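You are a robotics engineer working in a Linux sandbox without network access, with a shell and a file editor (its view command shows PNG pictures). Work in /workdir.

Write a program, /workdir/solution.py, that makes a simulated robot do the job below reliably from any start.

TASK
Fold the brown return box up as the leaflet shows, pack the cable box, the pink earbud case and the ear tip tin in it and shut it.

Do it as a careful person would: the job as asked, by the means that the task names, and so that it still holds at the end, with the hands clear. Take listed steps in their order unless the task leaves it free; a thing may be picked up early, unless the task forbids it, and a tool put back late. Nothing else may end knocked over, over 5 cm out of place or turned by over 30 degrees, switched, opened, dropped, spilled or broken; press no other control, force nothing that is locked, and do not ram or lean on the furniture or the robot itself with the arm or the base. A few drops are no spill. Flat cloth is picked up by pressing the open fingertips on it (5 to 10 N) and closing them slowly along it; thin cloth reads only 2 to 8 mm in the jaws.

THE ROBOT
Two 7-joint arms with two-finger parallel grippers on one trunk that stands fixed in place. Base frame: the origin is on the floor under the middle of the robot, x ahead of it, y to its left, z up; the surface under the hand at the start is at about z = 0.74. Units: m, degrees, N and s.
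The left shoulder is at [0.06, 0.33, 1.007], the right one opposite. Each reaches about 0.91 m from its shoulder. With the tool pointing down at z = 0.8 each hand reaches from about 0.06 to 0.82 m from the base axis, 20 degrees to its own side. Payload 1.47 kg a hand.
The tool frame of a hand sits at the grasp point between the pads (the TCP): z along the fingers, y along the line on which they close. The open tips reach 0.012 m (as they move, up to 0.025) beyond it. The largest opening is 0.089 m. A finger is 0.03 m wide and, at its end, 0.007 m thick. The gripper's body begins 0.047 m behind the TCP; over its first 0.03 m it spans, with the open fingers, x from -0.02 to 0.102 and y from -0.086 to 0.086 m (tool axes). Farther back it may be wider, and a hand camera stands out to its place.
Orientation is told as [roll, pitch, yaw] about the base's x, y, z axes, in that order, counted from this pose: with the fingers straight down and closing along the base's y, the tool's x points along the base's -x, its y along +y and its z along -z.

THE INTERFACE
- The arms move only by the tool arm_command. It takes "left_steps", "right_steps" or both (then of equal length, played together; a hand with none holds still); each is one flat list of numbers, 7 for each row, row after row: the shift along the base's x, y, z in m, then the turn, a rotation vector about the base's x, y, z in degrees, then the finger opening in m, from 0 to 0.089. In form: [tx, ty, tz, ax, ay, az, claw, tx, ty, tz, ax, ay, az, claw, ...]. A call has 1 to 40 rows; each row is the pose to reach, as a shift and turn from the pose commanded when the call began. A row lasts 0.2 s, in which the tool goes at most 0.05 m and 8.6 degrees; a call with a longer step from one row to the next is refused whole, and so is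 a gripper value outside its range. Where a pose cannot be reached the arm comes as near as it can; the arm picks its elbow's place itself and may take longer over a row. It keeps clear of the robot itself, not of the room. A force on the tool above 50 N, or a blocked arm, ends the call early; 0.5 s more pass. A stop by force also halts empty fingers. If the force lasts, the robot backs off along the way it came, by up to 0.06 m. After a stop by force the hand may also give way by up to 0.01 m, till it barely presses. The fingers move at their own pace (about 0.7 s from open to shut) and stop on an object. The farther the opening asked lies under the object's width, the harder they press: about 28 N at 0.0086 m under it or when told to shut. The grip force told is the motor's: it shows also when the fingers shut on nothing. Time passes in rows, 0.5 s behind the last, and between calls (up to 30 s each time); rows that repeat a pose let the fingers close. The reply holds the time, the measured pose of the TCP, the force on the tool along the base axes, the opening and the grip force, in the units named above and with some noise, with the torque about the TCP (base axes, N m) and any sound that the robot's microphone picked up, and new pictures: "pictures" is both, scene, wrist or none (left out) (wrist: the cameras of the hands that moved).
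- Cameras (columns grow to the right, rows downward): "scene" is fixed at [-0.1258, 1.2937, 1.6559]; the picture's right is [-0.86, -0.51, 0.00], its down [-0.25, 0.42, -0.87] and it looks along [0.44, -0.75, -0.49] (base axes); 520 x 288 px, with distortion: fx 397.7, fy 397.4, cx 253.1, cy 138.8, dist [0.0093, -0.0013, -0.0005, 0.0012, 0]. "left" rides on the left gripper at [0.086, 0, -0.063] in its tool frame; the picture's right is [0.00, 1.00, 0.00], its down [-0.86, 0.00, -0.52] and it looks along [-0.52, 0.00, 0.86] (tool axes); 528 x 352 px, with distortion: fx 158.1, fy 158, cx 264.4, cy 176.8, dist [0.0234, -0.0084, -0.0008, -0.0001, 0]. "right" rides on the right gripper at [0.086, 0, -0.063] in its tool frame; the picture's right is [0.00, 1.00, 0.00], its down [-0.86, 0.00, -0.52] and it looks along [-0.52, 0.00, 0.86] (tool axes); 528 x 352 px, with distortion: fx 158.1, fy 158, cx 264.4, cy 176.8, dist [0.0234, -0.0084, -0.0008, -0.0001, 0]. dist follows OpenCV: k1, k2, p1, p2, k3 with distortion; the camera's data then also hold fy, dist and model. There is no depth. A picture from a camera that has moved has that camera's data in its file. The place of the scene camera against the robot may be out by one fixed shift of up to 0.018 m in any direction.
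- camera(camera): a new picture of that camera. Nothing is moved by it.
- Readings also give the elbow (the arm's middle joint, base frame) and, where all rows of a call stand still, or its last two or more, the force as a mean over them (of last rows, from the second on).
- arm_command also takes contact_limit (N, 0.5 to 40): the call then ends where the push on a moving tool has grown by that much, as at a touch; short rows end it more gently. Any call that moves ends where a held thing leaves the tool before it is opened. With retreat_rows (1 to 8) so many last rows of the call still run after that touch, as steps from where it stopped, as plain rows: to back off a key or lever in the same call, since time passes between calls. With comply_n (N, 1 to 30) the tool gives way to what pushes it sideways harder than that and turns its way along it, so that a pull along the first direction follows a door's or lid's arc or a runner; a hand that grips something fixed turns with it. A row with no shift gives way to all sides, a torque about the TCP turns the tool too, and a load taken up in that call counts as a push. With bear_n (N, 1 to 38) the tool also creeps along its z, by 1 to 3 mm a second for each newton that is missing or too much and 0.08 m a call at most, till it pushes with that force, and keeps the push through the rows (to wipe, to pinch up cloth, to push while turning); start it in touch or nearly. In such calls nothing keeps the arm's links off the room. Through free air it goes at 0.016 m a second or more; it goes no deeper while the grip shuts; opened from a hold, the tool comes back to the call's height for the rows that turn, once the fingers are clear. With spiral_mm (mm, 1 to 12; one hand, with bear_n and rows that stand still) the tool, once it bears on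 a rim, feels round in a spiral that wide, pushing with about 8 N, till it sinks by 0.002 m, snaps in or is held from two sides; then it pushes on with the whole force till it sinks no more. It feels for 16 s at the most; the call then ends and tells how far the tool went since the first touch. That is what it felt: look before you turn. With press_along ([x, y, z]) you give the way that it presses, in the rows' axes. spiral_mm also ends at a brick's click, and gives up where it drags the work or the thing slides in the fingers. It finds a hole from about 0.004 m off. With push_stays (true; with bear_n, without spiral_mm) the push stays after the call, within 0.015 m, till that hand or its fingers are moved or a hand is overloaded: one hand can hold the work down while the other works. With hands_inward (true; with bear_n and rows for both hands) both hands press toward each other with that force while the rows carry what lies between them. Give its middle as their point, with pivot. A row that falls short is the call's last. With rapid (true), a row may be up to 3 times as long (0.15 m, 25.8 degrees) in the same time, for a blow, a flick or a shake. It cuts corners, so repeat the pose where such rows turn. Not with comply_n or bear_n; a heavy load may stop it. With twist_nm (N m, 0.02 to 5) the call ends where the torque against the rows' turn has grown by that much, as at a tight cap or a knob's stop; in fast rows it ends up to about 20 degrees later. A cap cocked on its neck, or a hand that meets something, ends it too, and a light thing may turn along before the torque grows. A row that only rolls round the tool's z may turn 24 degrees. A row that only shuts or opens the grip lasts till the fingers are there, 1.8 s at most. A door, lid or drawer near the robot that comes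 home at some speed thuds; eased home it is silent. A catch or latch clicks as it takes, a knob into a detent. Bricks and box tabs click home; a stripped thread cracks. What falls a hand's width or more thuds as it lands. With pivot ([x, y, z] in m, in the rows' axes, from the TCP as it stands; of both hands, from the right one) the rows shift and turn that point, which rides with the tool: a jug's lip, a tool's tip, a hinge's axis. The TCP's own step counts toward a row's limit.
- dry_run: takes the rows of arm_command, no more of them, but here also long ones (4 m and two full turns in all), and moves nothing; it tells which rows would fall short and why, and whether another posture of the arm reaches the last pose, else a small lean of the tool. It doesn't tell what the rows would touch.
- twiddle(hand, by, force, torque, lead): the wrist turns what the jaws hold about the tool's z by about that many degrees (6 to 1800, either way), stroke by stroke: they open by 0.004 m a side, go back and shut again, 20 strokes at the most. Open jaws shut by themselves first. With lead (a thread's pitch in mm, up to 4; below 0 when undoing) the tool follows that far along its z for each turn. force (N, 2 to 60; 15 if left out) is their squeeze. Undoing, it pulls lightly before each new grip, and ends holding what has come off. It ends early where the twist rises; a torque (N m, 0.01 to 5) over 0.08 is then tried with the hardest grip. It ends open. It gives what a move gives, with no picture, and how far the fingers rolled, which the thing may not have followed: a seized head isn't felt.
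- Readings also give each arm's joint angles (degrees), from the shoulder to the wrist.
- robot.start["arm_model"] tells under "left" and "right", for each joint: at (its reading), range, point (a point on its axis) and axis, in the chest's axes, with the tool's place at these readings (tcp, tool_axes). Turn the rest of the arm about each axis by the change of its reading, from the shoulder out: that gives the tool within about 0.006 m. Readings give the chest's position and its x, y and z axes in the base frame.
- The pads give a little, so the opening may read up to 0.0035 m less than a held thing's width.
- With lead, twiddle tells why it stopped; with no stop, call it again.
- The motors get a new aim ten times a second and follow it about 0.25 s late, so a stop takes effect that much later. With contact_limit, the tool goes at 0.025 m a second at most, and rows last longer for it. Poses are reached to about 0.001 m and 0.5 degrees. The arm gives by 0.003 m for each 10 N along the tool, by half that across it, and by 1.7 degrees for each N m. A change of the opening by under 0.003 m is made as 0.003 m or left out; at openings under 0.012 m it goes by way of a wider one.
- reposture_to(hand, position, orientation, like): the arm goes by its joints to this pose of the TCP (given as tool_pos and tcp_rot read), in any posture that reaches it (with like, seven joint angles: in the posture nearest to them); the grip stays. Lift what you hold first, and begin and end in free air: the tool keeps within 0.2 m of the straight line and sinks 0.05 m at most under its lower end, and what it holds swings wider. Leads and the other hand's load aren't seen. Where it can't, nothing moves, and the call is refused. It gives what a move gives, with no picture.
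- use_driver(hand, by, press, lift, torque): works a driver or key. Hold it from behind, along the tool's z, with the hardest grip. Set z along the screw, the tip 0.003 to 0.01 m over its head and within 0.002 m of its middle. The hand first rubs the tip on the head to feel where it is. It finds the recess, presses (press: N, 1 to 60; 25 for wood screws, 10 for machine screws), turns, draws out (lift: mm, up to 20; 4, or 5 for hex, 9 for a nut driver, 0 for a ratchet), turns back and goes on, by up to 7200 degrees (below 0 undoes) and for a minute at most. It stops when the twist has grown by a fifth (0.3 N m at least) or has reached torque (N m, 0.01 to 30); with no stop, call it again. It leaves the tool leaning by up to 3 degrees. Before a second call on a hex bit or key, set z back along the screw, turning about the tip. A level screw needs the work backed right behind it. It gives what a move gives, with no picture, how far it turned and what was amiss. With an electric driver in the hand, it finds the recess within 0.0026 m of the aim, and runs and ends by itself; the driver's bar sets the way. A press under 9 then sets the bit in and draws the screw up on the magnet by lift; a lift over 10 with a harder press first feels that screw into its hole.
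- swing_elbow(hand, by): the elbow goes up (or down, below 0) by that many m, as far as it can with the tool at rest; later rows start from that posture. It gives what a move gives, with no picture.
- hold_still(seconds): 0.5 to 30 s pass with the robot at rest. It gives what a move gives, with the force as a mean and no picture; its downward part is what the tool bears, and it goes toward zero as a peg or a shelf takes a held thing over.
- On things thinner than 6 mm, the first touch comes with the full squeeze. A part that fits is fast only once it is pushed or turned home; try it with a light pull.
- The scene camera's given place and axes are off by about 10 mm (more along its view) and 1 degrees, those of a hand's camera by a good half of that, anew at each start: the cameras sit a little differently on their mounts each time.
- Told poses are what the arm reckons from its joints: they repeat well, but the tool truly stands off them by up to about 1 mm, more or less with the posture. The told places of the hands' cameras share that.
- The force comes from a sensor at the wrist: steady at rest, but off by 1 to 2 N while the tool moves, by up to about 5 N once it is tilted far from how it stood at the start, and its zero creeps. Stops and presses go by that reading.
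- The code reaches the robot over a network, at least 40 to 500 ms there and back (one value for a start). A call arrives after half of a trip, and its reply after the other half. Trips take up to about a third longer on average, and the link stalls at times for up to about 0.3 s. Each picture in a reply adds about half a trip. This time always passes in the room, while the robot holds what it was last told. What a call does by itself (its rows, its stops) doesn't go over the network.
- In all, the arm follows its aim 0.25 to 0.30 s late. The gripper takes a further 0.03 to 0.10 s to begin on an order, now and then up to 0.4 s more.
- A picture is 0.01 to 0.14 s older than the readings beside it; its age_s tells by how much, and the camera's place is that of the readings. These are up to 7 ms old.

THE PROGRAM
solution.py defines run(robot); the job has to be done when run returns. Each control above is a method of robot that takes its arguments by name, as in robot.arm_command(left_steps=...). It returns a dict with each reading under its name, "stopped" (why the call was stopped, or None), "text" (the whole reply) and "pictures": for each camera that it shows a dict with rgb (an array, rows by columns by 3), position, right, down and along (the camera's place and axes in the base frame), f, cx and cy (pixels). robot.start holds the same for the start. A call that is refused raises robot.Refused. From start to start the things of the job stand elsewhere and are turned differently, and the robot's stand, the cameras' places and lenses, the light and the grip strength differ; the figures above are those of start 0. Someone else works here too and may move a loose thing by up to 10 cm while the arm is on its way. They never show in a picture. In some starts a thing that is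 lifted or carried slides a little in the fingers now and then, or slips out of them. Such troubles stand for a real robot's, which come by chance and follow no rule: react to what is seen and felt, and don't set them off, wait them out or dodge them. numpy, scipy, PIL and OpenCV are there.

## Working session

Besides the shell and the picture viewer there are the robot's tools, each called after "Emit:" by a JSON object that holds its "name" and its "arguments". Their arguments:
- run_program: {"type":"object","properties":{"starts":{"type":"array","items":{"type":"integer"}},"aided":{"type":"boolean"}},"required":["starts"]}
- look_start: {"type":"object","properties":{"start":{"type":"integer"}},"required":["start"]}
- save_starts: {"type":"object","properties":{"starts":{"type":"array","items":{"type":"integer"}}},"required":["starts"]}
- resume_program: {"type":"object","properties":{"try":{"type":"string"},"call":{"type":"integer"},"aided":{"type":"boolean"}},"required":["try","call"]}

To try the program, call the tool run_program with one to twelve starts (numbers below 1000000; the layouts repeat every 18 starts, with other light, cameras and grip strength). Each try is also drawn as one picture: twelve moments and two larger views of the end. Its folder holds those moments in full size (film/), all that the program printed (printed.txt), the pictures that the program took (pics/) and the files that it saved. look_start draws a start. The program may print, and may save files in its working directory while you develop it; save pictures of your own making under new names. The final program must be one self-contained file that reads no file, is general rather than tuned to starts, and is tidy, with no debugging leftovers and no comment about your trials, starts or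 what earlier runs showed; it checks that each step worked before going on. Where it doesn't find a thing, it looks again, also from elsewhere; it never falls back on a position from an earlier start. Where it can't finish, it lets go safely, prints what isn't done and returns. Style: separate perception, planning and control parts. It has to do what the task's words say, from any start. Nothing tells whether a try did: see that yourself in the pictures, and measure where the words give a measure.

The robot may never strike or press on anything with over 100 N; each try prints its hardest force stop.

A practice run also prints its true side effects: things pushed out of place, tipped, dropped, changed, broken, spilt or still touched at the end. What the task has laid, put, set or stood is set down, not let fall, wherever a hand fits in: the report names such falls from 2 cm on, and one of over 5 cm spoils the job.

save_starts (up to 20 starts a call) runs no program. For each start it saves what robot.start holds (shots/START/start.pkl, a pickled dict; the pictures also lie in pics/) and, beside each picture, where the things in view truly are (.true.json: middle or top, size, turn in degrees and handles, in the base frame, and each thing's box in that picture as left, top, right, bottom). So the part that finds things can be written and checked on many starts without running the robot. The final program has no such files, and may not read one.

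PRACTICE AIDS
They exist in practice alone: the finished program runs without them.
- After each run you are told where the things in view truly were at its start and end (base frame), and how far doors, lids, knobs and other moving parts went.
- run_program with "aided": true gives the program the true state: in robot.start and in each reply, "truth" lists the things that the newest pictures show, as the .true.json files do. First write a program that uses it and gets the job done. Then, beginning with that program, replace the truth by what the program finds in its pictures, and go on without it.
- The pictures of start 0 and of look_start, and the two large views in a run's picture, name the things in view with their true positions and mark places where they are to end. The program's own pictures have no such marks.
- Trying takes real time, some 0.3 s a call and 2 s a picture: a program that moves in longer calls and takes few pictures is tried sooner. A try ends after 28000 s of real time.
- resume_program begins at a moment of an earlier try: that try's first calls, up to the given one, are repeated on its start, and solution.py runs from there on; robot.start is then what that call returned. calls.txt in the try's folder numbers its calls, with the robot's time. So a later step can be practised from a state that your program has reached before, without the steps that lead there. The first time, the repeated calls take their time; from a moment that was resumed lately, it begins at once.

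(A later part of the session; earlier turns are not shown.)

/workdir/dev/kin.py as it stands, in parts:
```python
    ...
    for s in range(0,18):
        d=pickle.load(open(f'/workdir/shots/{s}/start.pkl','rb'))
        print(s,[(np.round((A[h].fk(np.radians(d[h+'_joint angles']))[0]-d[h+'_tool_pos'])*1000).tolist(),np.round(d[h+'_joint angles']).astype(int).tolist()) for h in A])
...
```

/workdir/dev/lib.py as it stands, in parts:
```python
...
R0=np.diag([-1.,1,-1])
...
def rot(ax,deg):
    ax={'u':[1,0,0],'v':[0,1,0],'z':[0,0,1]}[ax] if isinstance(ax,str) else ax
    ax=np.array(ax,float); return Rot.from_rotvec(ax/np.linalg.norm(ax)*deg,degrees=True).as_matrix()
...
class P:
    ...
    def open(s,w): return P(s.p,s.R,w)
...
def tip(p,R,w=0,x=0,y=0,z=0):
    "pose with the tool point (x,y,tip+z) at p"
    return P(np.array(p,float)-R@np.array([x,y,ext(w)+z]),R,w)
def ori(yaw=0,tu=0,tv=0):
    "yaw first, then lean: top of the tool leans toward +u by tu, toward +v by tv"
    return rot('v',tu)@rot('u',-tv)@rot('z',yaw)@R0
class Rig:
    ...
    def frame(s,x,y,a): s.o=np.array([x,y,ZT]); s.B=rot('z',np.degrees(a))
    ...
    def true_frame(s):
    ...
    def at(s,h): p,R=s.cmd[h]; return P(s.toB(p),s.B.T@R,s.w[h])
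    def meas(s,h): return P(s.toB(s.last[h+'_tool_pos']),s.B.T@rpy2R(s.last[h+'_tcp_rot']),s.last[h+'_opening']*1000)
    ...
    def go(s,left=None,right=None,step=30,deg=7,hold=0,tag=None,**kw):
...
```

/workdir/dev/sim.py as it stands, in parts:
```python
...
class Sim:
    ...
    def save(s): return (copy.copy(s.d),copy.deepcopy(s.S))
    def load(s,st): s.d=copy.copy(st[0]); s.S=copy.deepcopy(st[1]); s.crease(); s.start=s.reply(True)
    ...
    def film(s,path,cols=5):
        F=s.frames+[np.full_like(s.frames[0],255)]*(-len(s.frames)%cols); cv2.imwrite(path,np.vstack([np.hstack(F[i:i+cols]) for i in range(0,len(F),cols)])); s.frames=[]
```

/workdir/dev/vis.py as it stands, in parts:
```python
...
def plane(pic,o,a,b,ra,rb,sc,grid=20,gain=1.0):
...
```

View /workdir/start0/pics/000_scene.png

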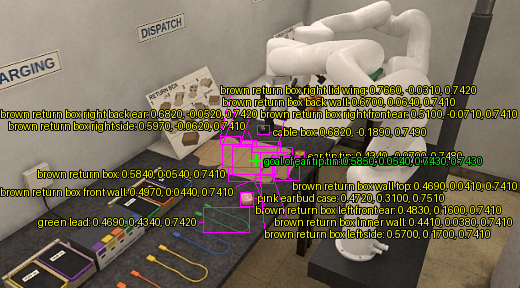

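View /workdir/v/leaf.png

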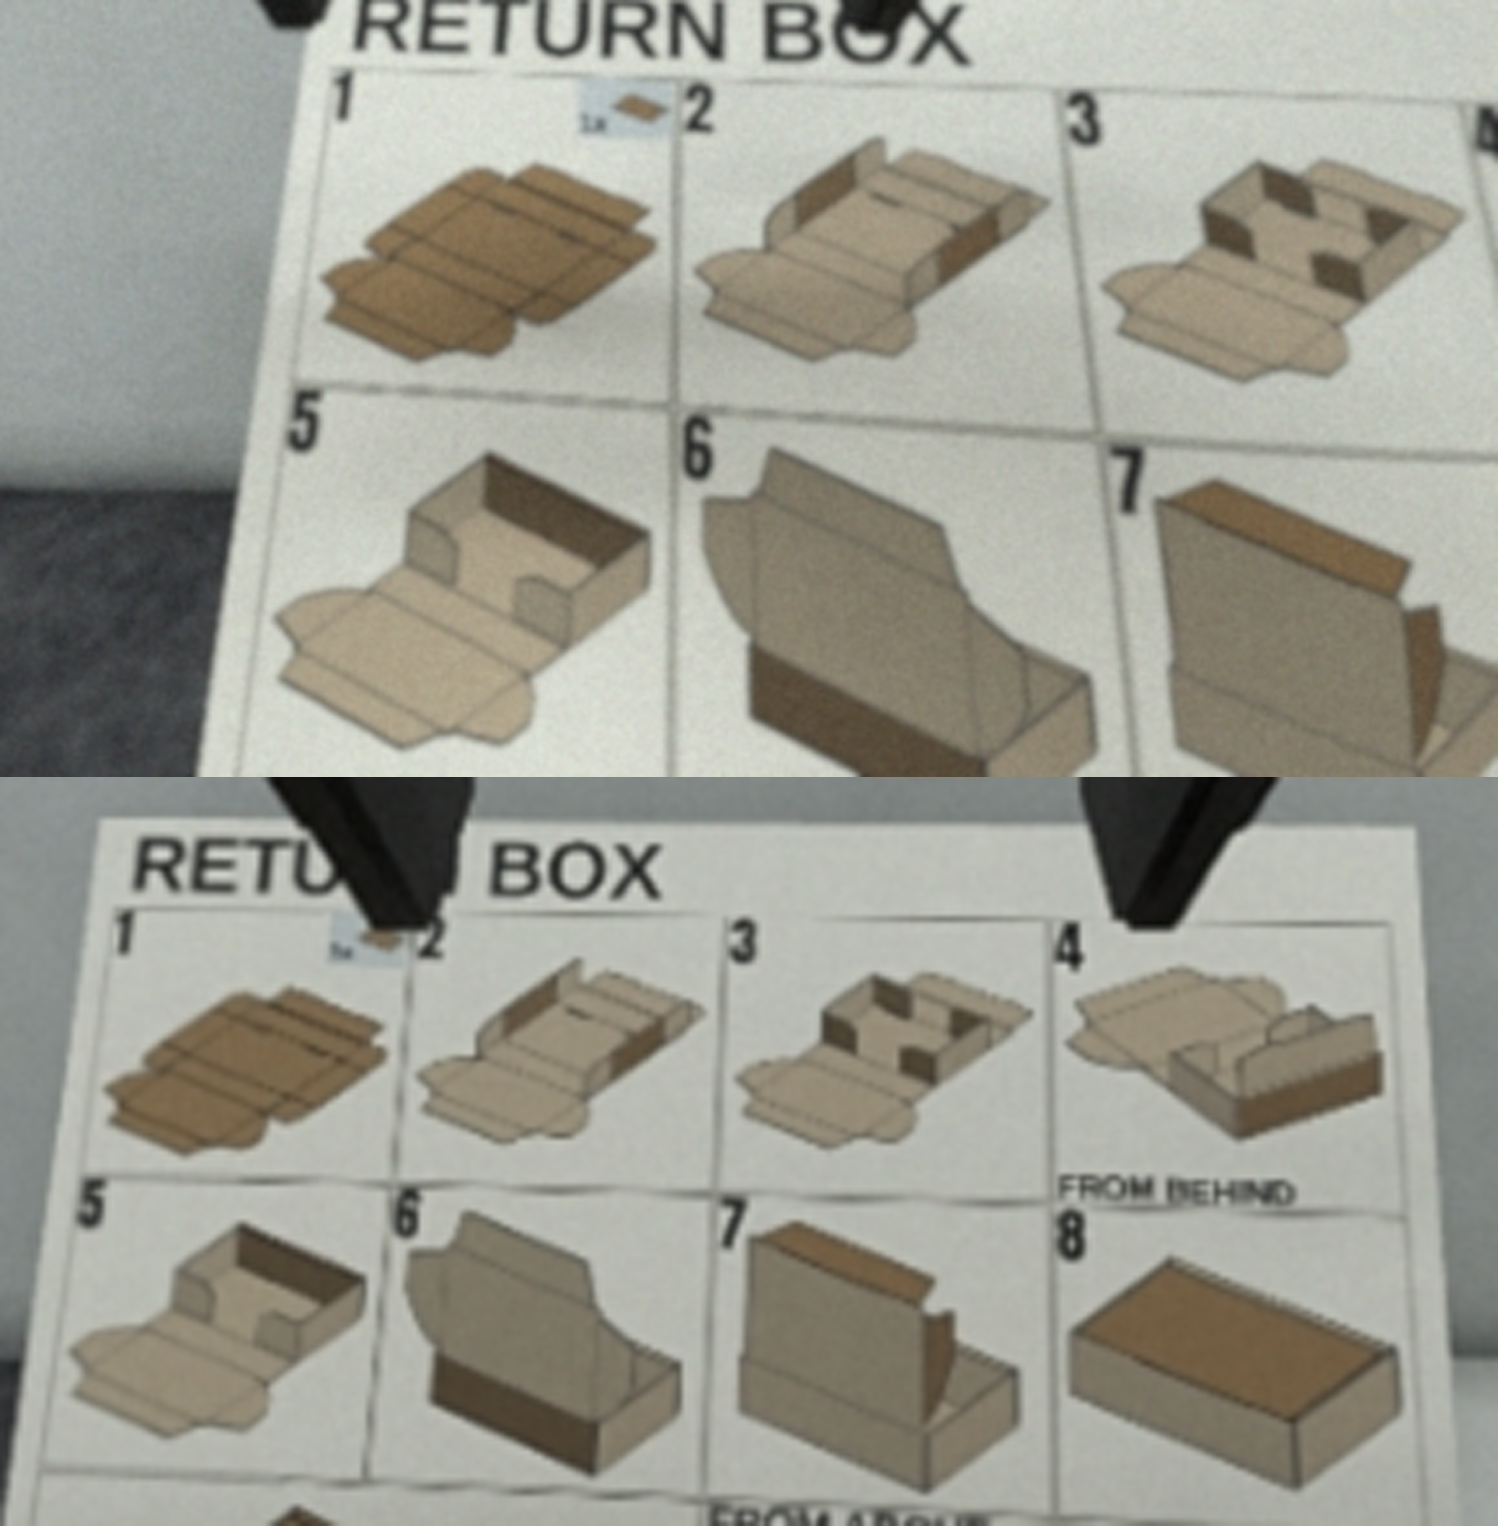

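View /workdir/v/ortho13.png

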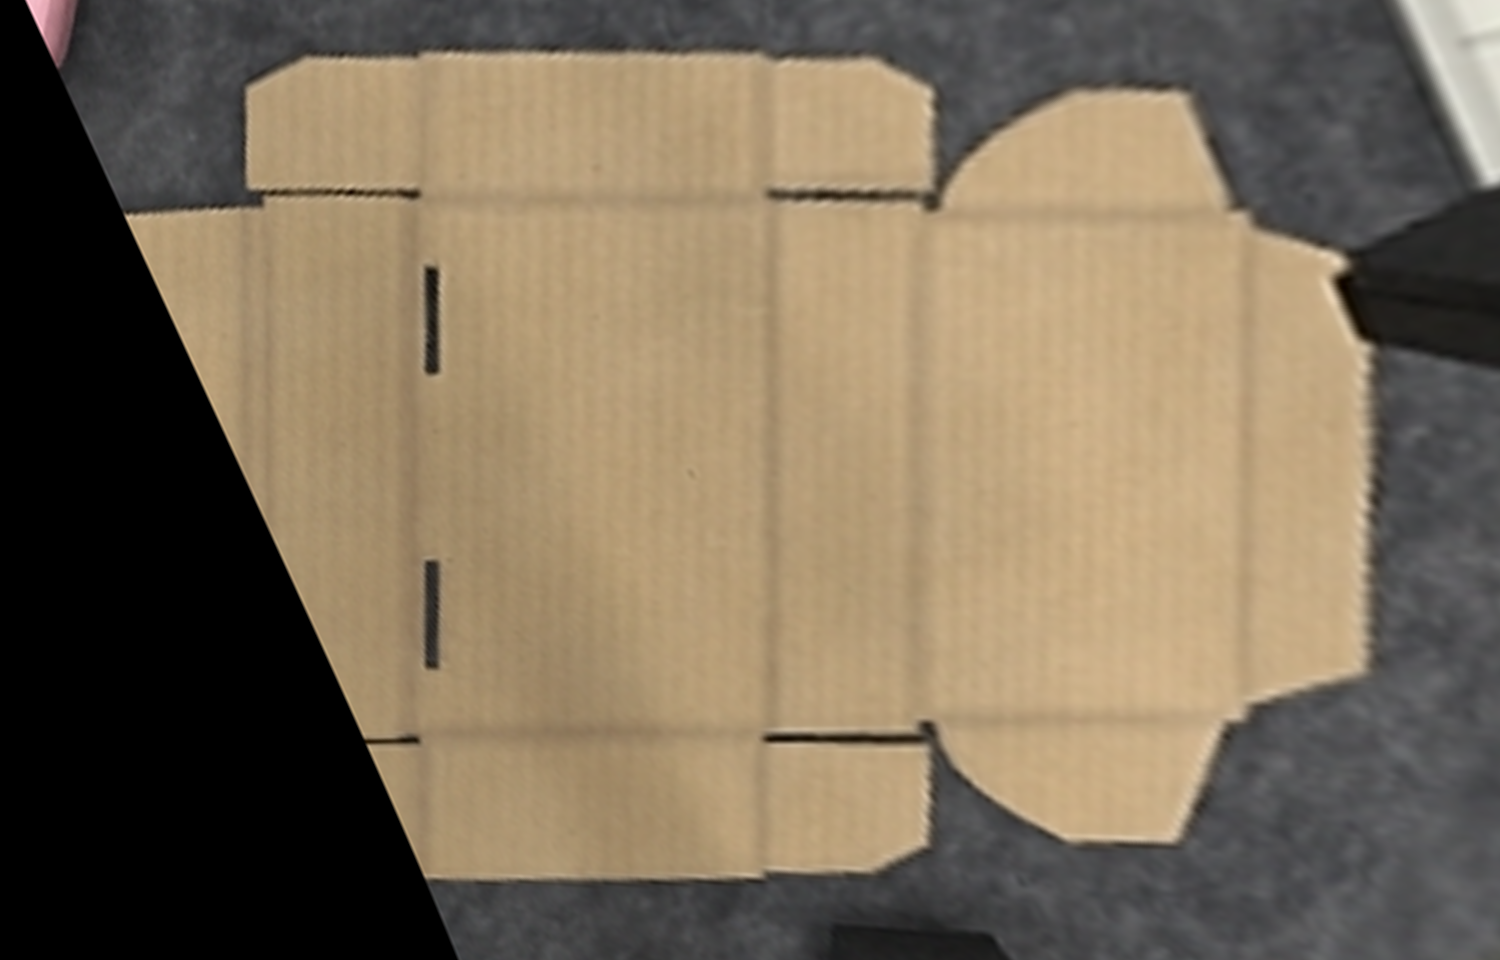

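View /workdir/v/grip.png

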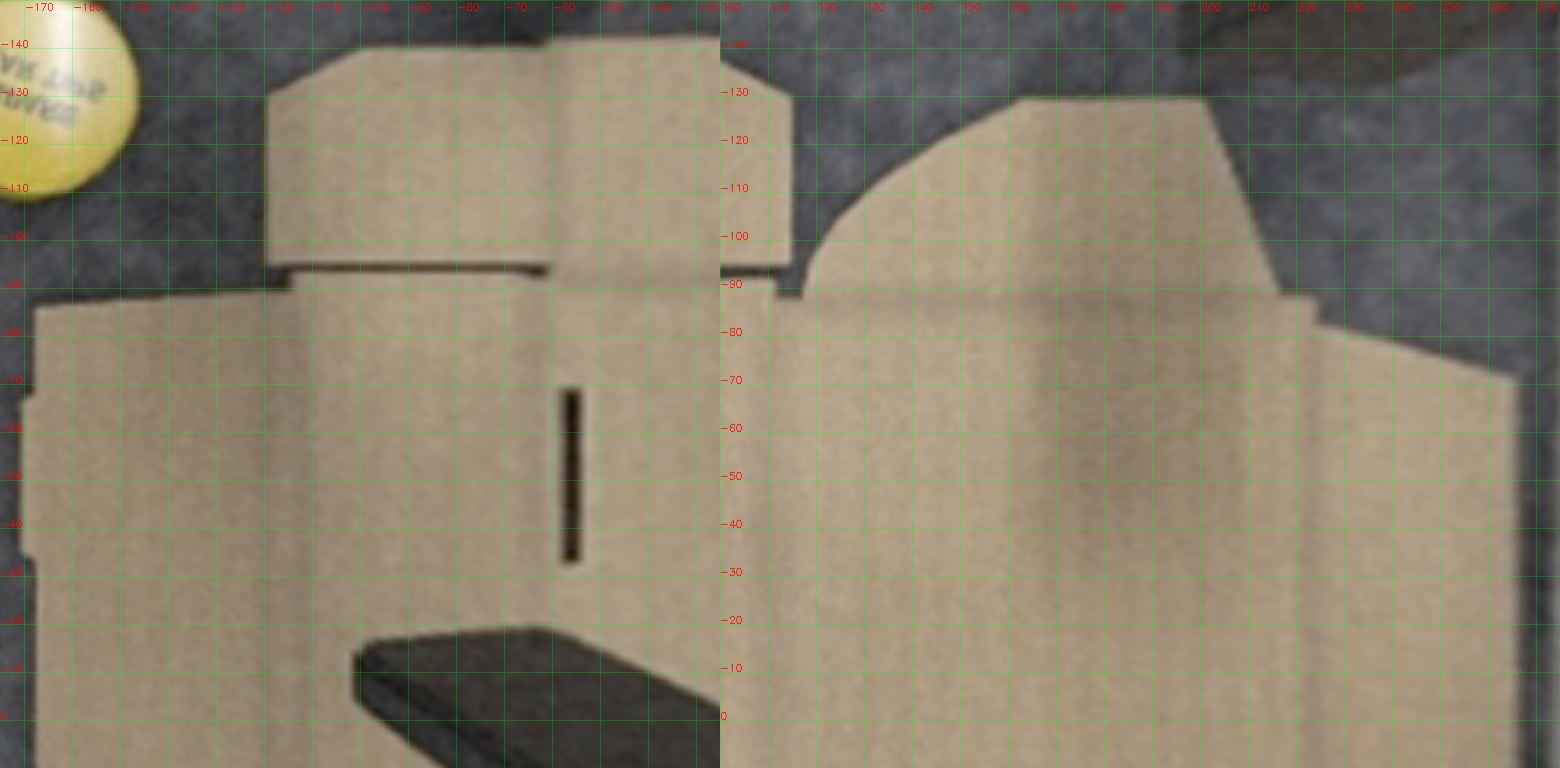

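```bash
cd /workdir; python3 -c "
import json
T=json.load(open('shots/6/pics/000_scene.true.json'))
T=T['things'] if isinstance(T,dict) else T
for t in T: print(t)
" | cut -c1-420; cat dev/outline_fit.py dev/vis.py
```

```text
{'name': 'brown return box', 'centre': [0.467, -0.02, 0.741], 'size': [0.183, 0.123, 0.003], 'yaw': -91.0, 'tilt': 0, 'foot_top_z': [0.74, 0.743], 'box': [252, 160, 322, 220]}
{'name': 'cable box', 'centre': [0.39, -0.194, 0.749], 'size': [0.056, 0.04, 0.018], 'yaw': -149.0, 'tilt': 0, 'foot_top_z': [0.74, 0.758], 'box': [248, 234, 284, 268]}
{'name': 'brown return box inside', 'top': [0.468, -0.02, 0.743], 'size': [0.156, 0.086], 'yaw': -91.0}
{'name': 'pink earbud case', 'centre': [0.346, 0.255, 0.751], 'size': [0.058, 0.044, 0.023], 'yaw': -137.0, 'tilt': 0, 'foot_top_z': [0.74, 0.763], 'box': [210, 115, 231, 131]}
{'name': 'ear tip tin', 'centre': [0.297, -0.146, 0.748], 'size': [0.039, 0.039, 0.017], 'yaw': 17.0, 'tilt': 0, 'foot_top_z': [0.74, 0.757], 'box': [205, 227, 225, 247]}
{'name': 'brown return box left side', 'centre': [0.468, 0.096, 0.741], 'moves': 'turns', 'axis': [1.0, -0.01, 0.0], 'pivot': [0.468, 0.071, 0.741], 'now': 0.0, 'shut_open': [90.0, 0.0], 'box': [251, 148, 299, 164]}
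{'name': 'brown return box left front ear', 'centre': [0.381, 0.097, 0.741], 'handles': [[0.358, 0.088, 0.741]], 'moves': 'turns', 'axis': [0.01, 1.0, 0.0], 'pivot': [0.41, 0.098, 0.741], 'now': -0.0, 'shut_open': [90.0, 0.0], 'box': [228, 152, 253, 166]}
{'name': 'brown return box left back ear', 'centre': [0.555, 0.095, 0.741], 'handles': [[0.576, 0.085, 0.741]], 'moves': 'turns', 'axis': [-0.01, -1.0, 0.0], 'pivot': [0.527, 0.096, 0.741], 'now': 0.0, 'shut_open': [90.0, 0.0], 'box': [295, 147, 321, 160]}
{'name': 'brown return box front wall', 'centre': [0.38, -0.019, 0.741], 'moves': 'turns', 'axis': [0.01, 1.0, 0.0], 'pivot': [0.405, -0.019, 0.741], 'now': -0.0, 'shut_open': [90.0, 0.0], 'box': [231, 164, 265, 223]}
{'name': 'brown return box right side', 'centre': [0.465, -0.137, 0.741], 'moves': 'turns', 'axis': [-1.0, 0.01, 0.0], 'pivot': [0.466, -0.112, 0.741], 'now': 0.0, 'shut_open': [90.0, 0.0], 'box': [266, 213, 328, 238]}
{'name': 'brown return box right front ear', 'centre': [0.378, -0.136, 0.741], 'handles': [[0.355, -0.131, 0.741]], 'moves': 'turns', 'axis': [0.01, 1.0, 0.0], 'pivot': [0.407, -0.137, 0.741], 'now': -0.0, 'shut_open': [90.0, 0.0], 'box': [238, 221, 270, 240]}
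{'name': 'brown return box wall top', 'centre': [0.352, -0.019, 0.741], 'moves': 'turns', 'axis': [0.01, 1.0, 0.0], 'pivot': [0.355, -0.019, 0.741], 'now': -0.0, 'shut_open': [90.0, 0.0], 'box': [230, 166, 241, 222]}
{'name': 'brown return box back wall', 'centre': [0.554, -0.021, 0.741], 'moves': 'turns', 'axis': [-0.01, -1.0, 0.0], 'pivot': [0.528, -0.021, 0.741], 'now': -0.0, 'shut_open': [90.0, 0.0], 'box': [301, 158, 344, 213]}
{'name': 'brown return box inner wall', 'centre': [0.324, -0.018, 0.741], 'handles': [[0.307, -0.018, 0.741]], 'moves': 'turns', 'axis': [0.01, 1.0, 0.0], 'pivot': [0.348, -0.019, 0.741], 'now': -0.0, 'shut_open': [90.0, 0.0], 'box': [209, 167, 238, 223]}
{'name': 'brown return box left lid wing', 'centre': [0.639, 0.083, 0.741], 'handles': [[0.651, 0.098, 0.741]], 'moves': 'turns', 'axis': [1.0, -0.01, 0.0], 'pivot': [0.636, 0.064, 0.741], 'now': 0.0, 'shut_open': [90.0, 0.0], 'box': [322, 145, 359, 159]}
{'name': 'brown return box right back ear', 'centre': [0.551, -0.138, 0.741], 'handles': [[0.573, -0.134, 0.741]], 'moves': 'turns', 'axis': [-0.01, -1.0, 0.0], 'pivot': [0.523, -0.138, 0.741], 'now': 0.0, 'shut_open': [90.0, 0.0], 'box': [320, 212, 352, 231]}
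import sys; sys.path.insert(0,'/workdir/dev')
from lib import *; from vis import *; import pickle
from scipy.optimize import least_squares
from scipy.ndimage import map_coordinates, gaussian_filter1d
x,y,a=json.load(open('/workdir/dev/poses.json'))['6']; B=rot('z',np.degrees(a)); O=np.array([x,y,0.74])
pics=[pickle.load(open(f'/workdir/runs/013_start6/blank{i}.pkl','rb'))[0] for i in range(5)]+[pickle.load(open('/workdir/shots/6/start.pkl','rb'))['pictures']['right']]
half=np.array([(-165,0),(-165,35),(-167.5,37),(-167.5,66),(-165,68),(-165,85),(-118,89),(-111.5,89),(-111.5,94),(-116.7,94),(-116.7,128),(-98,139),(-58.3,139),(-58.3,141.7),(58.3,141.7),(58.3,139),(95,139),(114,128),(114,94),(111.6,92),(111.6,87),(116,87),(118,96),(124,104),(133,112),(146,120),(162,128),(201,128),(217,87),(224.6,87),(224.6,83),(265.8,72),(265.8,0)],float)
def cam(pic,c):
    Rm=np.array([pic['right'],pic['down'],pic['along']]); q=dict(pic)
    q['position']=np.array(pic['position'])+Rm.T@c[:3]/1000
    q['right'],q['down'],q['along']=Rot.from_rotvec(c[3:],degrees=True).as_matrix()@Rm
    return q
def samples(h):
    S=[]
    for sg in (1,-1):
        for i in range(len(h)-1):
            L=np.linalg.norm(half[i+1]-half[i])
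            if L<8: continue
            for t in np.arange(2.5,L-2,2.5)/L: S.append((sg,i,t))
    return np.array(S)
S=samples(half); I=S[:,1].astype(int)
def pts(h,pic):
    p=h[I]+(h[I+1]-h[I])*S[:,2:3]; d=h[I+1]-h[I]; n=np.c_[-d[:,1],d[:,0]]/np.linalg.norm(d,axis=1)[:,None]
    m=np.c_[np.ones(len(S)),S[:,0]]; p=p*m; n=n*m
    P=O+np.c_[p,np.full(len(p),3.)]@B.T/1000; N=np.c_[n,0*n[:,0]]@B.T
    vis=((pic['position']-P)*N).sum(1)>0
    P[vis,2]-=0.0025
    T=np.cross(N,[0,0,1]); uv=proj(pic,P); t=proj(pic,P+T*1e-3)-uv; nn=np.c_[t[:,1],-t[:,0]]; nn/=np.linalg.norm(nn,axis=1)[:,None]
    nn*=np.sign(((proj(pic,P+N*1e-3)-uv)*nn).sum(1))[:,None]
    dep=(P-pic['position'])@pic['along']; r=np.linalg.norm(P-pic['position'],axis=1)
    return uv,nn,dep/r>0.45
def measure(pic,uv,nn,ok,rng):
    im=pic['rgb'].astype(float); ch=im[...,0]-0.5*im[...,2]
    ts=np.arange(-rng-2,rng+2.01,0.25); q=uv[:,None]+ts[None,:,None]*nn[:,None]
    pr=map_coordinates(ch,[q[...,1],q[...,0]],order=1,cval=np.nan); g=-gaussian_filter1d(pr,3,axis=1,order=1)
    lum=map_coordinates(im.mean(2),[q[...,1],q[...,0]],order=1,cval=0)
    ok=ok&np.isfinite(g).all(1)&(lum[:,-6:].mean(1)>0.3*lum[:,:6].mean(1)); g=np.nan_to_num(g); g[:,:8]=0; g[:,-8:]=0; k=g.argmax(1)
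    ok&=g.max(1)>2.5
    return uv+ts[k][:,None]*nn,ok
c=np.zeros(6); h=half.copy()
for it,rng in enumerate((14,10,6,4,3,3,2,2)):
    M=[]
    for p in pics:
        q=cam(p,c); uv,nn,ok=pts(h,q); m,ok=measure(q,uv,nn,ok,rng); M.append((m,nn,ok))
    free=it>=3
    def res(z):
        hh=z[6:].reshape(-1,2) if free else h
        r=[((pts(hh,cam(p,z[:6]))[0]-m)*nn).sum(1)[ok] for p,(m,nn,ok) in zip(pics,M)]
        pri=[(hh-half).ravel()*0.1,(hh[[0,-1],1])*10,np.array([hh[10,0]+116.7,hh[-1,0]-265.8,hh[17,0]-114.1])*5] if free else []
        return np.concatenate(r+pri+[z[:3]/10,z[3:6]])
    z=least_squares(res,np.r_[c,h.ravel()] if free else c,loss='cauchy',f_scale=max(0.4,rng/5)); c=z.x[:6]
    if free: h=z.x[6:].reshape(-1,2)
    print(it,c.round(2),np.median(abs(z.fun)).round(2),len(z.fun))
print(h.round(1).tolist())
ims=[]
for i,ru,rv in ((1,(-175,-25),(-150,10)),(3,(100,275),(-150,10))):
    ims.append(plane(cam(pics[i],c),[x,y,0.743],B[:,0],B[:,1],ru,rv,4.8,grid=10,gain=0.7))
cv2.imwrite('/workdir/v/grip.png',np.hstack(ims))
import numpy as np, cv2
def proj(pic,P):
    Rm=np.array([pic['right'],pic['down'],pic['along']]); q=(P-np.array(pic['position']))@Rm.T
    x=q[...,0]/q[...,2]; y=q[...,1]/q[...,2]; k1,k2,p1,p2,k3=pic['dist']; r2=x*x+y*y
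    f=1+k1*r2+k2*r2*r2+k3*r2**3
    xd=x*f+2*p1*x*y+p2*(r2+2*x*x); yd=y*f+p1*(r2+2*y*y)+2*p2*x*y
    return np.stack([pic['f']*xd+pic['cx'],pic['fy']*yd+pic['cy']],-1)
def plane(pic,o,a,b,ra,rb,sc,grid=20,gain=1.0):
    A,B=np.meshgrid(np.arange(ra[0],ra[1],1/sc),np.arange(rb[0],rb[1],1/sc))
    P=np.array(o)+(A[...,None]*a+B[...,None]*b)/1000
    m=proj(pic,P).astype(np.float32)
    im=cv2.remap(pic['rgb'],m[...,0],m[...,1],cv2.INTER_CUBIC)[...,::-1].copy()
    im=(255*(im/255.)**gain).astype(np.uint8)
    if grid:
      ov=im.copy()
      for x in range(int(np.ceil(ra[0]/grid))*grid,ra[1],grid):
        c=int((x-ra[0])*sc); cv2.line(ov,(c,0),(c,9999),(0,255,0),1); cv2.putText(im,str(x),(c+1,10),0,0.33,(0,0,255),1)
      for y in range(int(np.ceil(rb[0]/grid))*grid,rb[1],grid):
        c=int((y-rb[0])*sc); cv2.line(ov,(0,c),(9999,c),(0,255,0),1); cv2.putText(im,str(y),(0,c-1),0,0.33,(0,0,255),1)
      im=cv2.addWeighted(im,0.75,ov,0.25,0)
    return im
```

```bash
cd /workdir; cat > dev/lay.py <<'E'
import json,glob,pickle,numpy as np,cv2,sys
sys.path.insert(0,'/workdir/dev')
from vis import *
poses=json.load(open('dev/poses.json'))
ims=[]
for s in range(18):
    T={}
    for f in glob.glob(f'shots/{s}/pics/*.true.json'):
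        t=json.load(open(f)); t=t['things'] if isinstance(t,dict) else t
        T.update({x['name']:x for x in t})
    x,y,a=poses[str(s)]; c,sn=np.cos(a),np.sin(a)
    loc=lambda p:(int(1000*(c*(p[0]-x)+sn*(p[1]-y))),int(1000*(-sn*(p[0]-x)+c*(p[1]-y))))
    print(s,round(x,2),round(y,2),round(np.degrees(a)),{n:loc(t.get('centre',t.get('top'))) for n,t in T.items() if not n.startswith('brown')})
    d=pickle.load(open(f'shots/{s}/start.pkl','rb'))
    acc=None
    for cam in ('scene','left','right'):
        p=d['pictures'][cam]
        im=plane(p,[0,0,0.74],np.array([0,-1.,0]),np.array([-1.,0,0]),(-500,600),(-1000,-50),0.29,grid=0,gain=0.7)
        A,B=np.meshgrid(np.arange(-500,600,1/.29),np.arange(-1000,-50,1/.29)); P=np.stack([-B/1000,-A/1000,0*A+.74],-1)-p['position']
        w=(P@np.array(p['along']))/np.linalg.norm(P,axis=2); ok=(w>0.55)&(im.sum(2)>0)
        sc=np.where(ok,1/np.linalg.norm(P,axis=2),0)
        if acc is None: acc=im*ok[...,None]; best=sc
        else: m=sc>best; acc[m]=im[m]; best=np.maximum(best,sc)
    acc=np.ascontiguousarray(acc.astype(np.uint8))
    for xx in range(200,1000,200): cv2.line(acc,(0,int((1000-xx)*.29)),(8,int((1000-xx)*.29)),(0,255,0),1)
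    cv2.line(acc,(145,268),(145,276),(0,255,0),1)
    cv2.putText(acc,str(s),(12,14),0,0.5,(0,0,255),2); ims.append(acc)
cv2.imwrite('v/f.png',np.vstack([np.hstack(ims[i:i+6]) for i in range(0,18,6)]))
E
python3 dev/lay.py
```

```text
0 0.58 0.05 7 {'cable box': (69, -252), 'pink earbud case': (-81, 267), 'ear tip tin': (-162, -106), 'green lead': (-70, 390)}
1 0.57 0.04 1 {'cable box': (109, -221), 'pink earbud case': (-139, 196), 'ear tip tin': (-12, -221), 'green narrow plug': (12, 369)}
2 0.43 -0.03 -8 {'cable box': (-32, -195), 'pink earbud case': (-188, 264), 'ear tip tin': (-148, -181)}
3 0.37 -0.06 -8 {'cable box': (120, -191), 'pink earbud case': (-81, 254), 'ear tip tin': (14, -198), 'duster': (195, -582)}
4 0.54 -0.29 -97 {'cable box': (92, -230), 'pink earbud case': (-226, -265), 'ear tip tin': (-53, -196)}
5 0.45 -0.13 33 {'cable box': (-127, -195), 'pink earbud case': (115, 258), 'ear tip tin': (2, -245)}
6 0.47 -0.02 -1 {'cable box': (-74, -174), 'pink earbud case': (-124, 273), 'ear tip tin': (-168, -127)}
7 0.42 0.02 18 {'cable box': (-76, -204), 'pink earbud case': (-25, 222), 'ear tip tin': (-173, -144)}
8 0.43 -0.01 27 {'cable box': (6, -245), 'pink earbud case': (126, 189), 'ear tip tin': (150, -189), 'repaired phone': (465, 315), 'green narrow plug': (276, 324), 'leaflet': (409, -199), 'duster': (-165, -543)}
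9 0.5 -0.14 26 {'cable box': (63, -215), 'pink earbud case': (97, 306), 'ear tip tin': (-160, -150), 'green lead': (158, 390), 'green narrow plug': (245, 318)}
10 0.49 0.01 18 {'cable box': (-186, -230), 'pink earbud case': (18, 247), 'ear tip tin': (119, -223), 'green narrow plug': (148, 321), 'green lead': (51, 379), 'green wide plug': (165, 370), 'repaired phone': (309, 262)}
11 0.38 -0.1 -8 {'cable box': (-83, -224), 'pink earbud case': (-142, 244), 'ear tip tin': (0, -210), 'repaired phone': (164, 378)}
12 0.47 -0.07 28 {'cable box': (-38, -251), 'pink earbud case': (71, 260), 'ear tip tin': (-188, -175)}
13 0.44 -0.04 -25 {'cable box': (110, -180), 'pink earbud case': (-196, 159), 'ear tip tin': (26, -200)}
14 0.36 -0.01 38 {'cable box': (-9, -235), 'pink earbud case': (141, 219), 'ear tip tin': (-211, -111)}
15 0.46 0.02 8 {'cable box': (96, -198), 'pink earbud case': (9, 242), 'ear tip tin': (-14, -195)}
16 0.57 -0.14 14 {'cable box': (114, -195), 'pink earbud case': (128, 233), 'ear tip tin': (-215, -146), 'duster': (-119, -507)}
17 0.38 -0.11 1 {'cable box': (243, -251), 'pink earbud case': (-2, 240), 'ear tip tin': (117, -209), 'repaired phone': (278, 359), 'green narrow plug': (106, 370)}
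```

View /workdir/v/f.png

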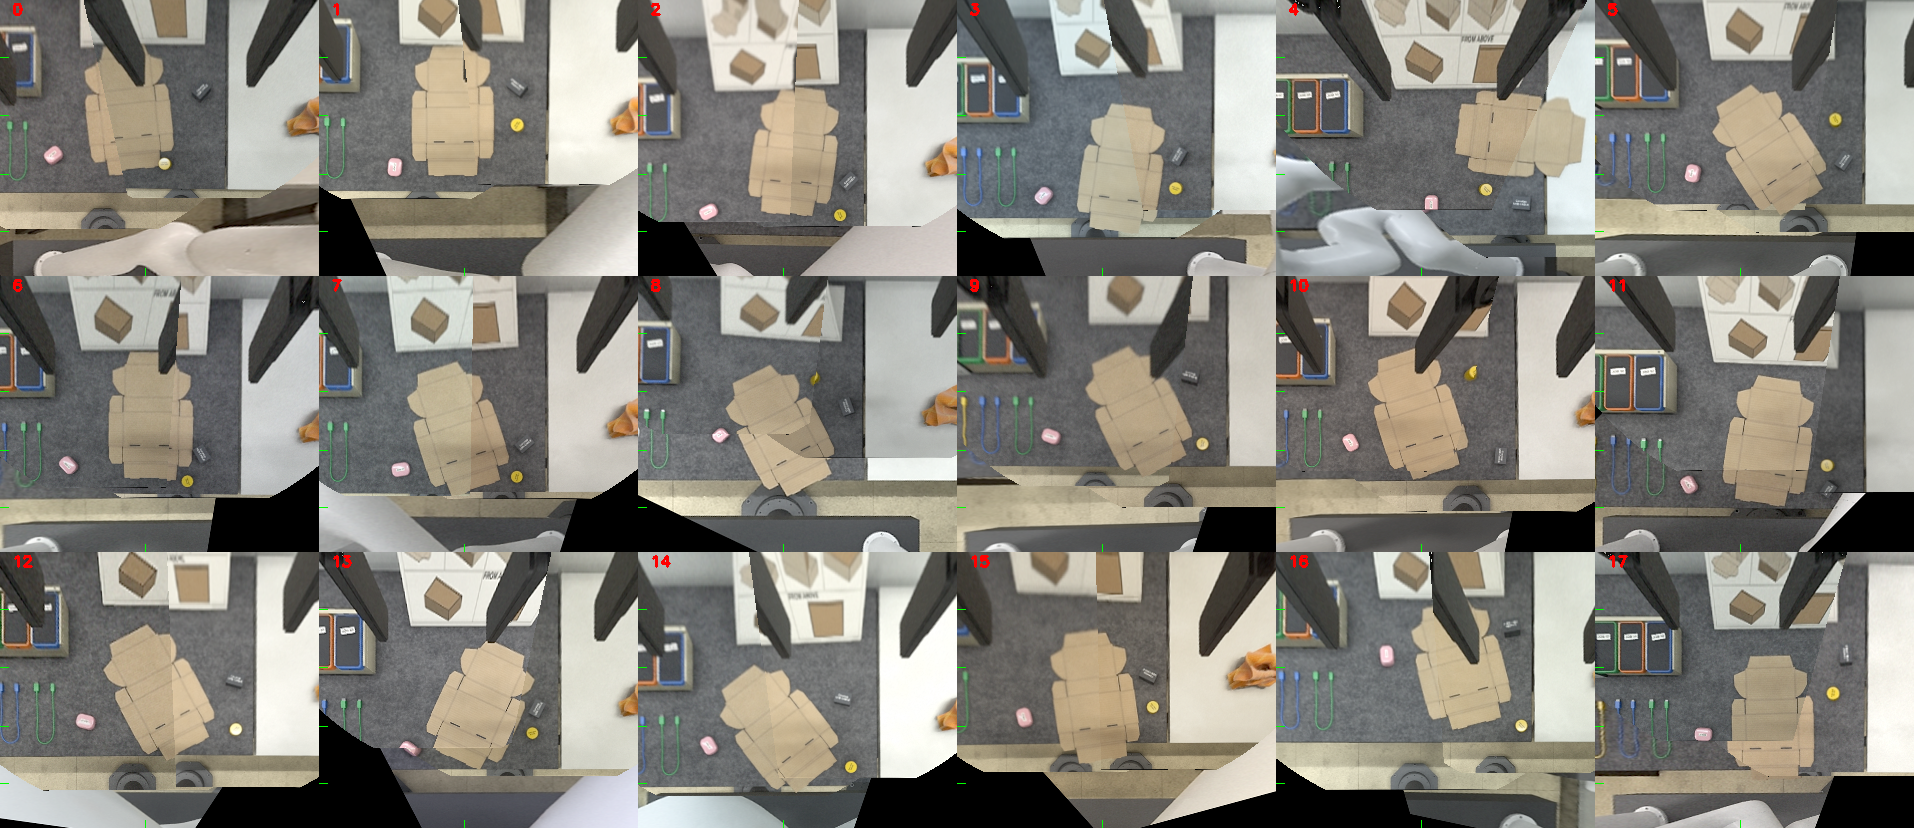

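```bash
cd /workdir
cat > dev/steps.py <<'E'
from lib import *
OTHER={'left':'right','right':'left'}; HAND={1:'left',-1:'right'}
def fing(p,n,lean,w,side,yaw,roll=0):
    "pad tip of the finger on side*n at p; tool top leans toward n"
    n=np.array([n[0],n[1],0.]); t=np.cross([0,0,1],n)
    R=rot(t,lean)@rot(n,roll)@rot('z',yaw)@R0
    return tip(p,R,w,y=side*np.sign(R[:,1]@(rot(t,lean)@n))*w/2)
def snap(g,tag):
    if hasattr(g.robot,'snap'): g.robot.snap(tag,[(az,el,g.o+g.B@np.array(c)/1000) for az,el,c in g.views])
def hold(g,h,q,force=22):
    g.go(**{h:[q+[0,0,70],q+[0,0,4]]},hold=1)
    g.go(**{h:[g.at(h)]*8},bear_n=force,push_stays=True,press_along=[0,0,-1],tag='hold')
def catch(g,h,hinge,n,L,yaw,end=40,lean=36):
    n3=np.array([n[0],n[1],0.]); H=np.array([hinge[0],hinge[1],0.])
    pad=lambda r,a,l,z=0: fing(H+n3*r*np.cos(np.radians(a))+[0,0,z+r*np.sin(np.radians(a))],n,l,89,1,yaw)
    g.go(**{h:[pad(L+6,0,2.5,70),pad(L+6,0,2.5,3)]},hold=1)
    g.go(**{h:pad(L+6,0,2.5,-2.5)},step=0.6,contact_limit=1.5)
    z0=(g.meas(h).p-pad(L+6,0,2.5).p)[2]-0.5
    g.go(**{h:[pad(L+2,0,2.5,z0),pad(L-5.5,0,2.5,z0)]},step=1.5,hold=2,tag=f'in z0={z0:.1f}')
    A=np.linspace(0,end,9)[1:]
    path=[pad(L-5.5,a,2.5+(lean-2.5)*max(0,(a/end-0.15)/0.85),z0) for a in A]
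    for k in (0,4):
        g.go(**{h:path[k:k+4]},step=3,hold=2,tag=f'arc{A[k+3]}',pictures='wrist'); snap(g,'arc')
    return pad
def side(g,sg,top=135):
    h=HAND[sg]; pad=catch(g,h,(0,sg*91.5),(0,sg),50.3,0)
    g.go(**{h:[pad(41,45,38),pad(37,52,38),pad(35,60,38)]},step=3,hold=2,tag='under',pictures='wrist'); snap(g,'under')
    g.go(**{h:[pad(36,a,38-(a-60)*.2,1.5) for a in np.linspace(60,top-5,8)[1:]]},step=8,hold=2,tag='over',pictures='wrist'); snap(g,'over')
    g.go(**{h:[pad(40,105,25),pad(45,70,25),pad(55,50,25),pad(55,50,10,50)]},step=12,hold=1,tag='rel',pictures='wrist'); snap(g,'rel')
def ear(g,sg,e):
    h=HAND[sg]; I=lambda x,v,z=24,w=89: fing([e*(58.3+x),sg*v,z],(0,sg),5,w,-1,0)
    g.go(**{h:[I(40,130,85),I(40,130)]})
    g.go(**{h:[I(40,95),I(28,68),I(10,55)]},step=10,hold=1,tag='ear90',pictures='wrist'); snap(g,'ear')
    g.go(**{h:[I(-12,55),I(-28,64,w=60)]},step=10,hold=1,tag='ear130',pictures='wrist'); snap(g,'ear')
    g.go(**{h:[I(-32,80,w=30),I(-32,90,w=10)]},step=8,hold=3,tag='pinch',pictures='wrist'); snap(g,'pinch')
    g.go(**{h:[I(-32,75,w=40),I(-30,60,w=65),I(-12,55,w=70),I(-12,55,85,w=70)]},step=12,hold=1,tag='rel',pictures='wrist')
def up(g,h,q=None):
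    g.go(**{h:[g.at(h)+[0,0,80]]+([q] if q is not None else [])})
def sides_ears(g,top=135):
    park=lambda sg:tip([0,sg*190,110],ori(0),89)
    g.go(left=park(1)+[0,0,40],right=park(-1)+[0,0,40])
    hold(g,'right',tip([0,-45,0],ori(0,0,-25),y=-6)); side(g,1,top); g.go(left=park(1)); up(g,'right',park(-1))
    hold(g,'left',tip([0,25,0],ori(0,0,18),y=6)); side(g,-1,top); ear(g,-1,-1); ear(g,-1,1); g.go(right=park(-1)); up(g,'left',park(1))
    hold(g,'right',tip([0,-25,0],ori(0,0,-18),y=-6)); ear(g,1,-1); ear(g,1,1); g.go(left=park(1)); up(g,'right',park(-1))
E
cat > dev/t2.py <<'E'
import sys,time,pickle; sys.path.insert(0,'/workdir/dev')
from steps import *; from sim import Sim
S=Sim(); g=Rig(S); g.frame(*g.true_frame()); g.views=[(180,12,(0,0,70))]
sides_ears(g); print(S.d.time,S.hits,S.peakF); S.film('/workdir/v/f.png',6)
pickle.dump(S.save(),open('/workdir/dev/st_ears.pkl','wb'))
E
time python3 dev/t2.py
```

```text
#3 hold: R err[0.0, 0.0, -1.2] F[-0.0, -4.6, 21.7] w0.0 
#6 in z0=-0.1: L err[0.0, 5.1, 0.7] F[0.1, 9.0, 2.6] w89.1 
#7 arc20.0: L err[-0.0, 5.1, -1.0] F[0.1, 8.2, -0.8] w89.1 LS=17 | box [0, 0, 1] yaw -0 tilt 0
#8 arc40.0: L err[-0.0, 5.9, -1.1] F[0.1, 10.3, 3.0] w89.1 LS=32 | box [0, 0, 1] yaw -0 tilt 0
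#9 under: L err[-0.0, 14.6, -0.1] F[-0.4, 24.5, 15.8] w89.4 LS=37 | box [0, -3, 1] yaw 0 tilt 0
#10 !! force passed its limit
#10 over: L err[0.0, 36.5, 20.3] F[0.3, 3.3, 2.8] w89.0 LS=67 | box [0, -4, 1] yaw -0 tilt 0
#11 rel: L err[-0.0, -1.3, 0.1] F[0.0, 0.0, 0.0] w88.9 LS=41 | box [0, -4, 1] yaw -0 tilt 0
#15 hold: L err[-0.0, -1.3, -1.1] F[0.0, 3.3, 21.9] w0.0 
#18 in z0=-0.6: R err[0.0, -8.1, 1.9] F[-0.2, -15.0, 7.0] w89.2 
#19 arc20.0: R err[0.0, -7.7, -1.1] F[0.0, -11.9, 0.3] w89.1 LS=41 RS=17 | box [0, -3, 1] yaw -0 tilt 0
#20 arc40.0: R err[0.0, -8.2, -1.3] F[0.3, -14.0, 5.3] w89.2 LS=41 RS=31 | box [0, -2, 1] yaw -0 tilt 0
#21 under: R err[0.0, -15.8, -0.0] F[0.6, -27.1, 18.2] w89.5 LS=41 RS=37 | box [0, 2, 1] yaw -0 tilt 0
#22 !! force passed its limit
#22 over: R err[0.0, -40.0, 20.5] F[0.3, -3.1, 2.1] w89.0 LS=41 RS=66 | box [0, 2, 1] yaw -0 tilt 0
#23 rel: R err[0.0, 1.4, 0.1] F[0.0, 0.0, 0.0] w88.9 LS=41 RS=40 | box [0, 2, 1] yaw -0 tilt 0
#25 ear90: R err[-0.1, 1.3, 0.2] F[0.0, 0.0, 0.0] w88.9 LS=41 RS=40 | box [0, 2, 1] yaw -0 tilt 0
#26 ear130: R err[-0.5, 0.6, 0.3] F[-0.7, -1.1, 0.6] w60.2 LS=41 RS=48 | box [0, 2, 1] yaw -0 tilt 0
#27 pinch: R err[-0.5, 0.4, -0.1] F[-0.8, -1.7, -1.1] w10.3 LS=41 RS=78 | box [0, 2, 1] yaw -0 tilt 0
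#28 rel: R err[0.0, 1.4, 0.1] F[0.0, 0.0, 0.0] w70.0 LS=41 RS=40 | box [0, 2, 1] yaw -0 tilt 0
#30 ear90: R err[0.1, 1.3, 0.2] F[0.0, 0.0, 0.0] w88.9 LS=41 RS=40 | box [0, 1, 1] yaw -0 tilt 0
#31 ear130: R err[0.5, 0.8, 0.2] F[0.7, -0.8, 0.2] w60.1 LS=41 RS=48 | box [0, 1, 1] yaw -0 tilt 0
#32 pinch: R err[0.5, 0.4, -0.2] F[1.0, -1.7, -1.2] w10.3 LS=41 RS=78 | box [0, 1, 1] yaw -0 tilt 0
#33 rel: R err[0.0, 1.4, 0.1] F[0.0, 0.0, 0.0] w70.0 LS=41 RS=40 | box [0, 1, 1] yaw -0 tilt 0
#37 hold: R err[0.0, 1.4, -1.1] F[-0.1, -3.1, 21.2] w0.0 
#39 ear90: L err[-0.1, 0.0, -6.9] F[0.0, 0.0, 0.0] w88.9 LS=41 RS=40 | box [0, 2, 1] yaw -0 tilt 0
#40 ear130: L err[-0.5, 0.6, -6.9] F[-0.7, 1.1, 0.5] w60.2 LS=50 RS=40 | box [0, 2, 1] yaw -0 tilt 0
#41 pinch: L err[-0.2, 1.1, -6.9] F[-0.2, 2.2, 0.7] w10.3 LS=80 RS=40 | box [0, 2, 1] yaw -0 tilt 0
#42 rel: L err[-0.0, 0.0, -7.0] F[0.0, 0.0, 0.0] w70.0 LS=41 RS=40 | box [0, 2, 1] yaw -0 tilt 0
#44 ear90: L err[0.1, 0.0, -6.9] F[0.0, 0.0, 0.0] w88.9 LS=41 RS=40 | box [0, 2, 1] yaw -0 tilt 0
#45 ear130: L err[0.5, 0.6, -6.9] F[0.8, 0.9, 0.3] w60.1 LS=50 RS=40 | box [0, 2, 1] yaw -0 tilt 0
#46 pinch: L err[0.5, 1.0, -7.2] F[1.1, 1.9, -0.6] w10.3 LS=80 RS=40 | box [0, 2, 1] yaw -0 tilt 0
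#47 rel: L err[-0.0, 0.0, -7.0] F[0.0, 0.0, 0.0] w70.0 LS=41 RS=40 | box [0, 2, 1] yaw -0 tilt 0
106.4999999999332 {'l:g9~finger'} 54.75530273642677
real	0m27.800s
user	0m27.391s
sys	0m0.511s
```

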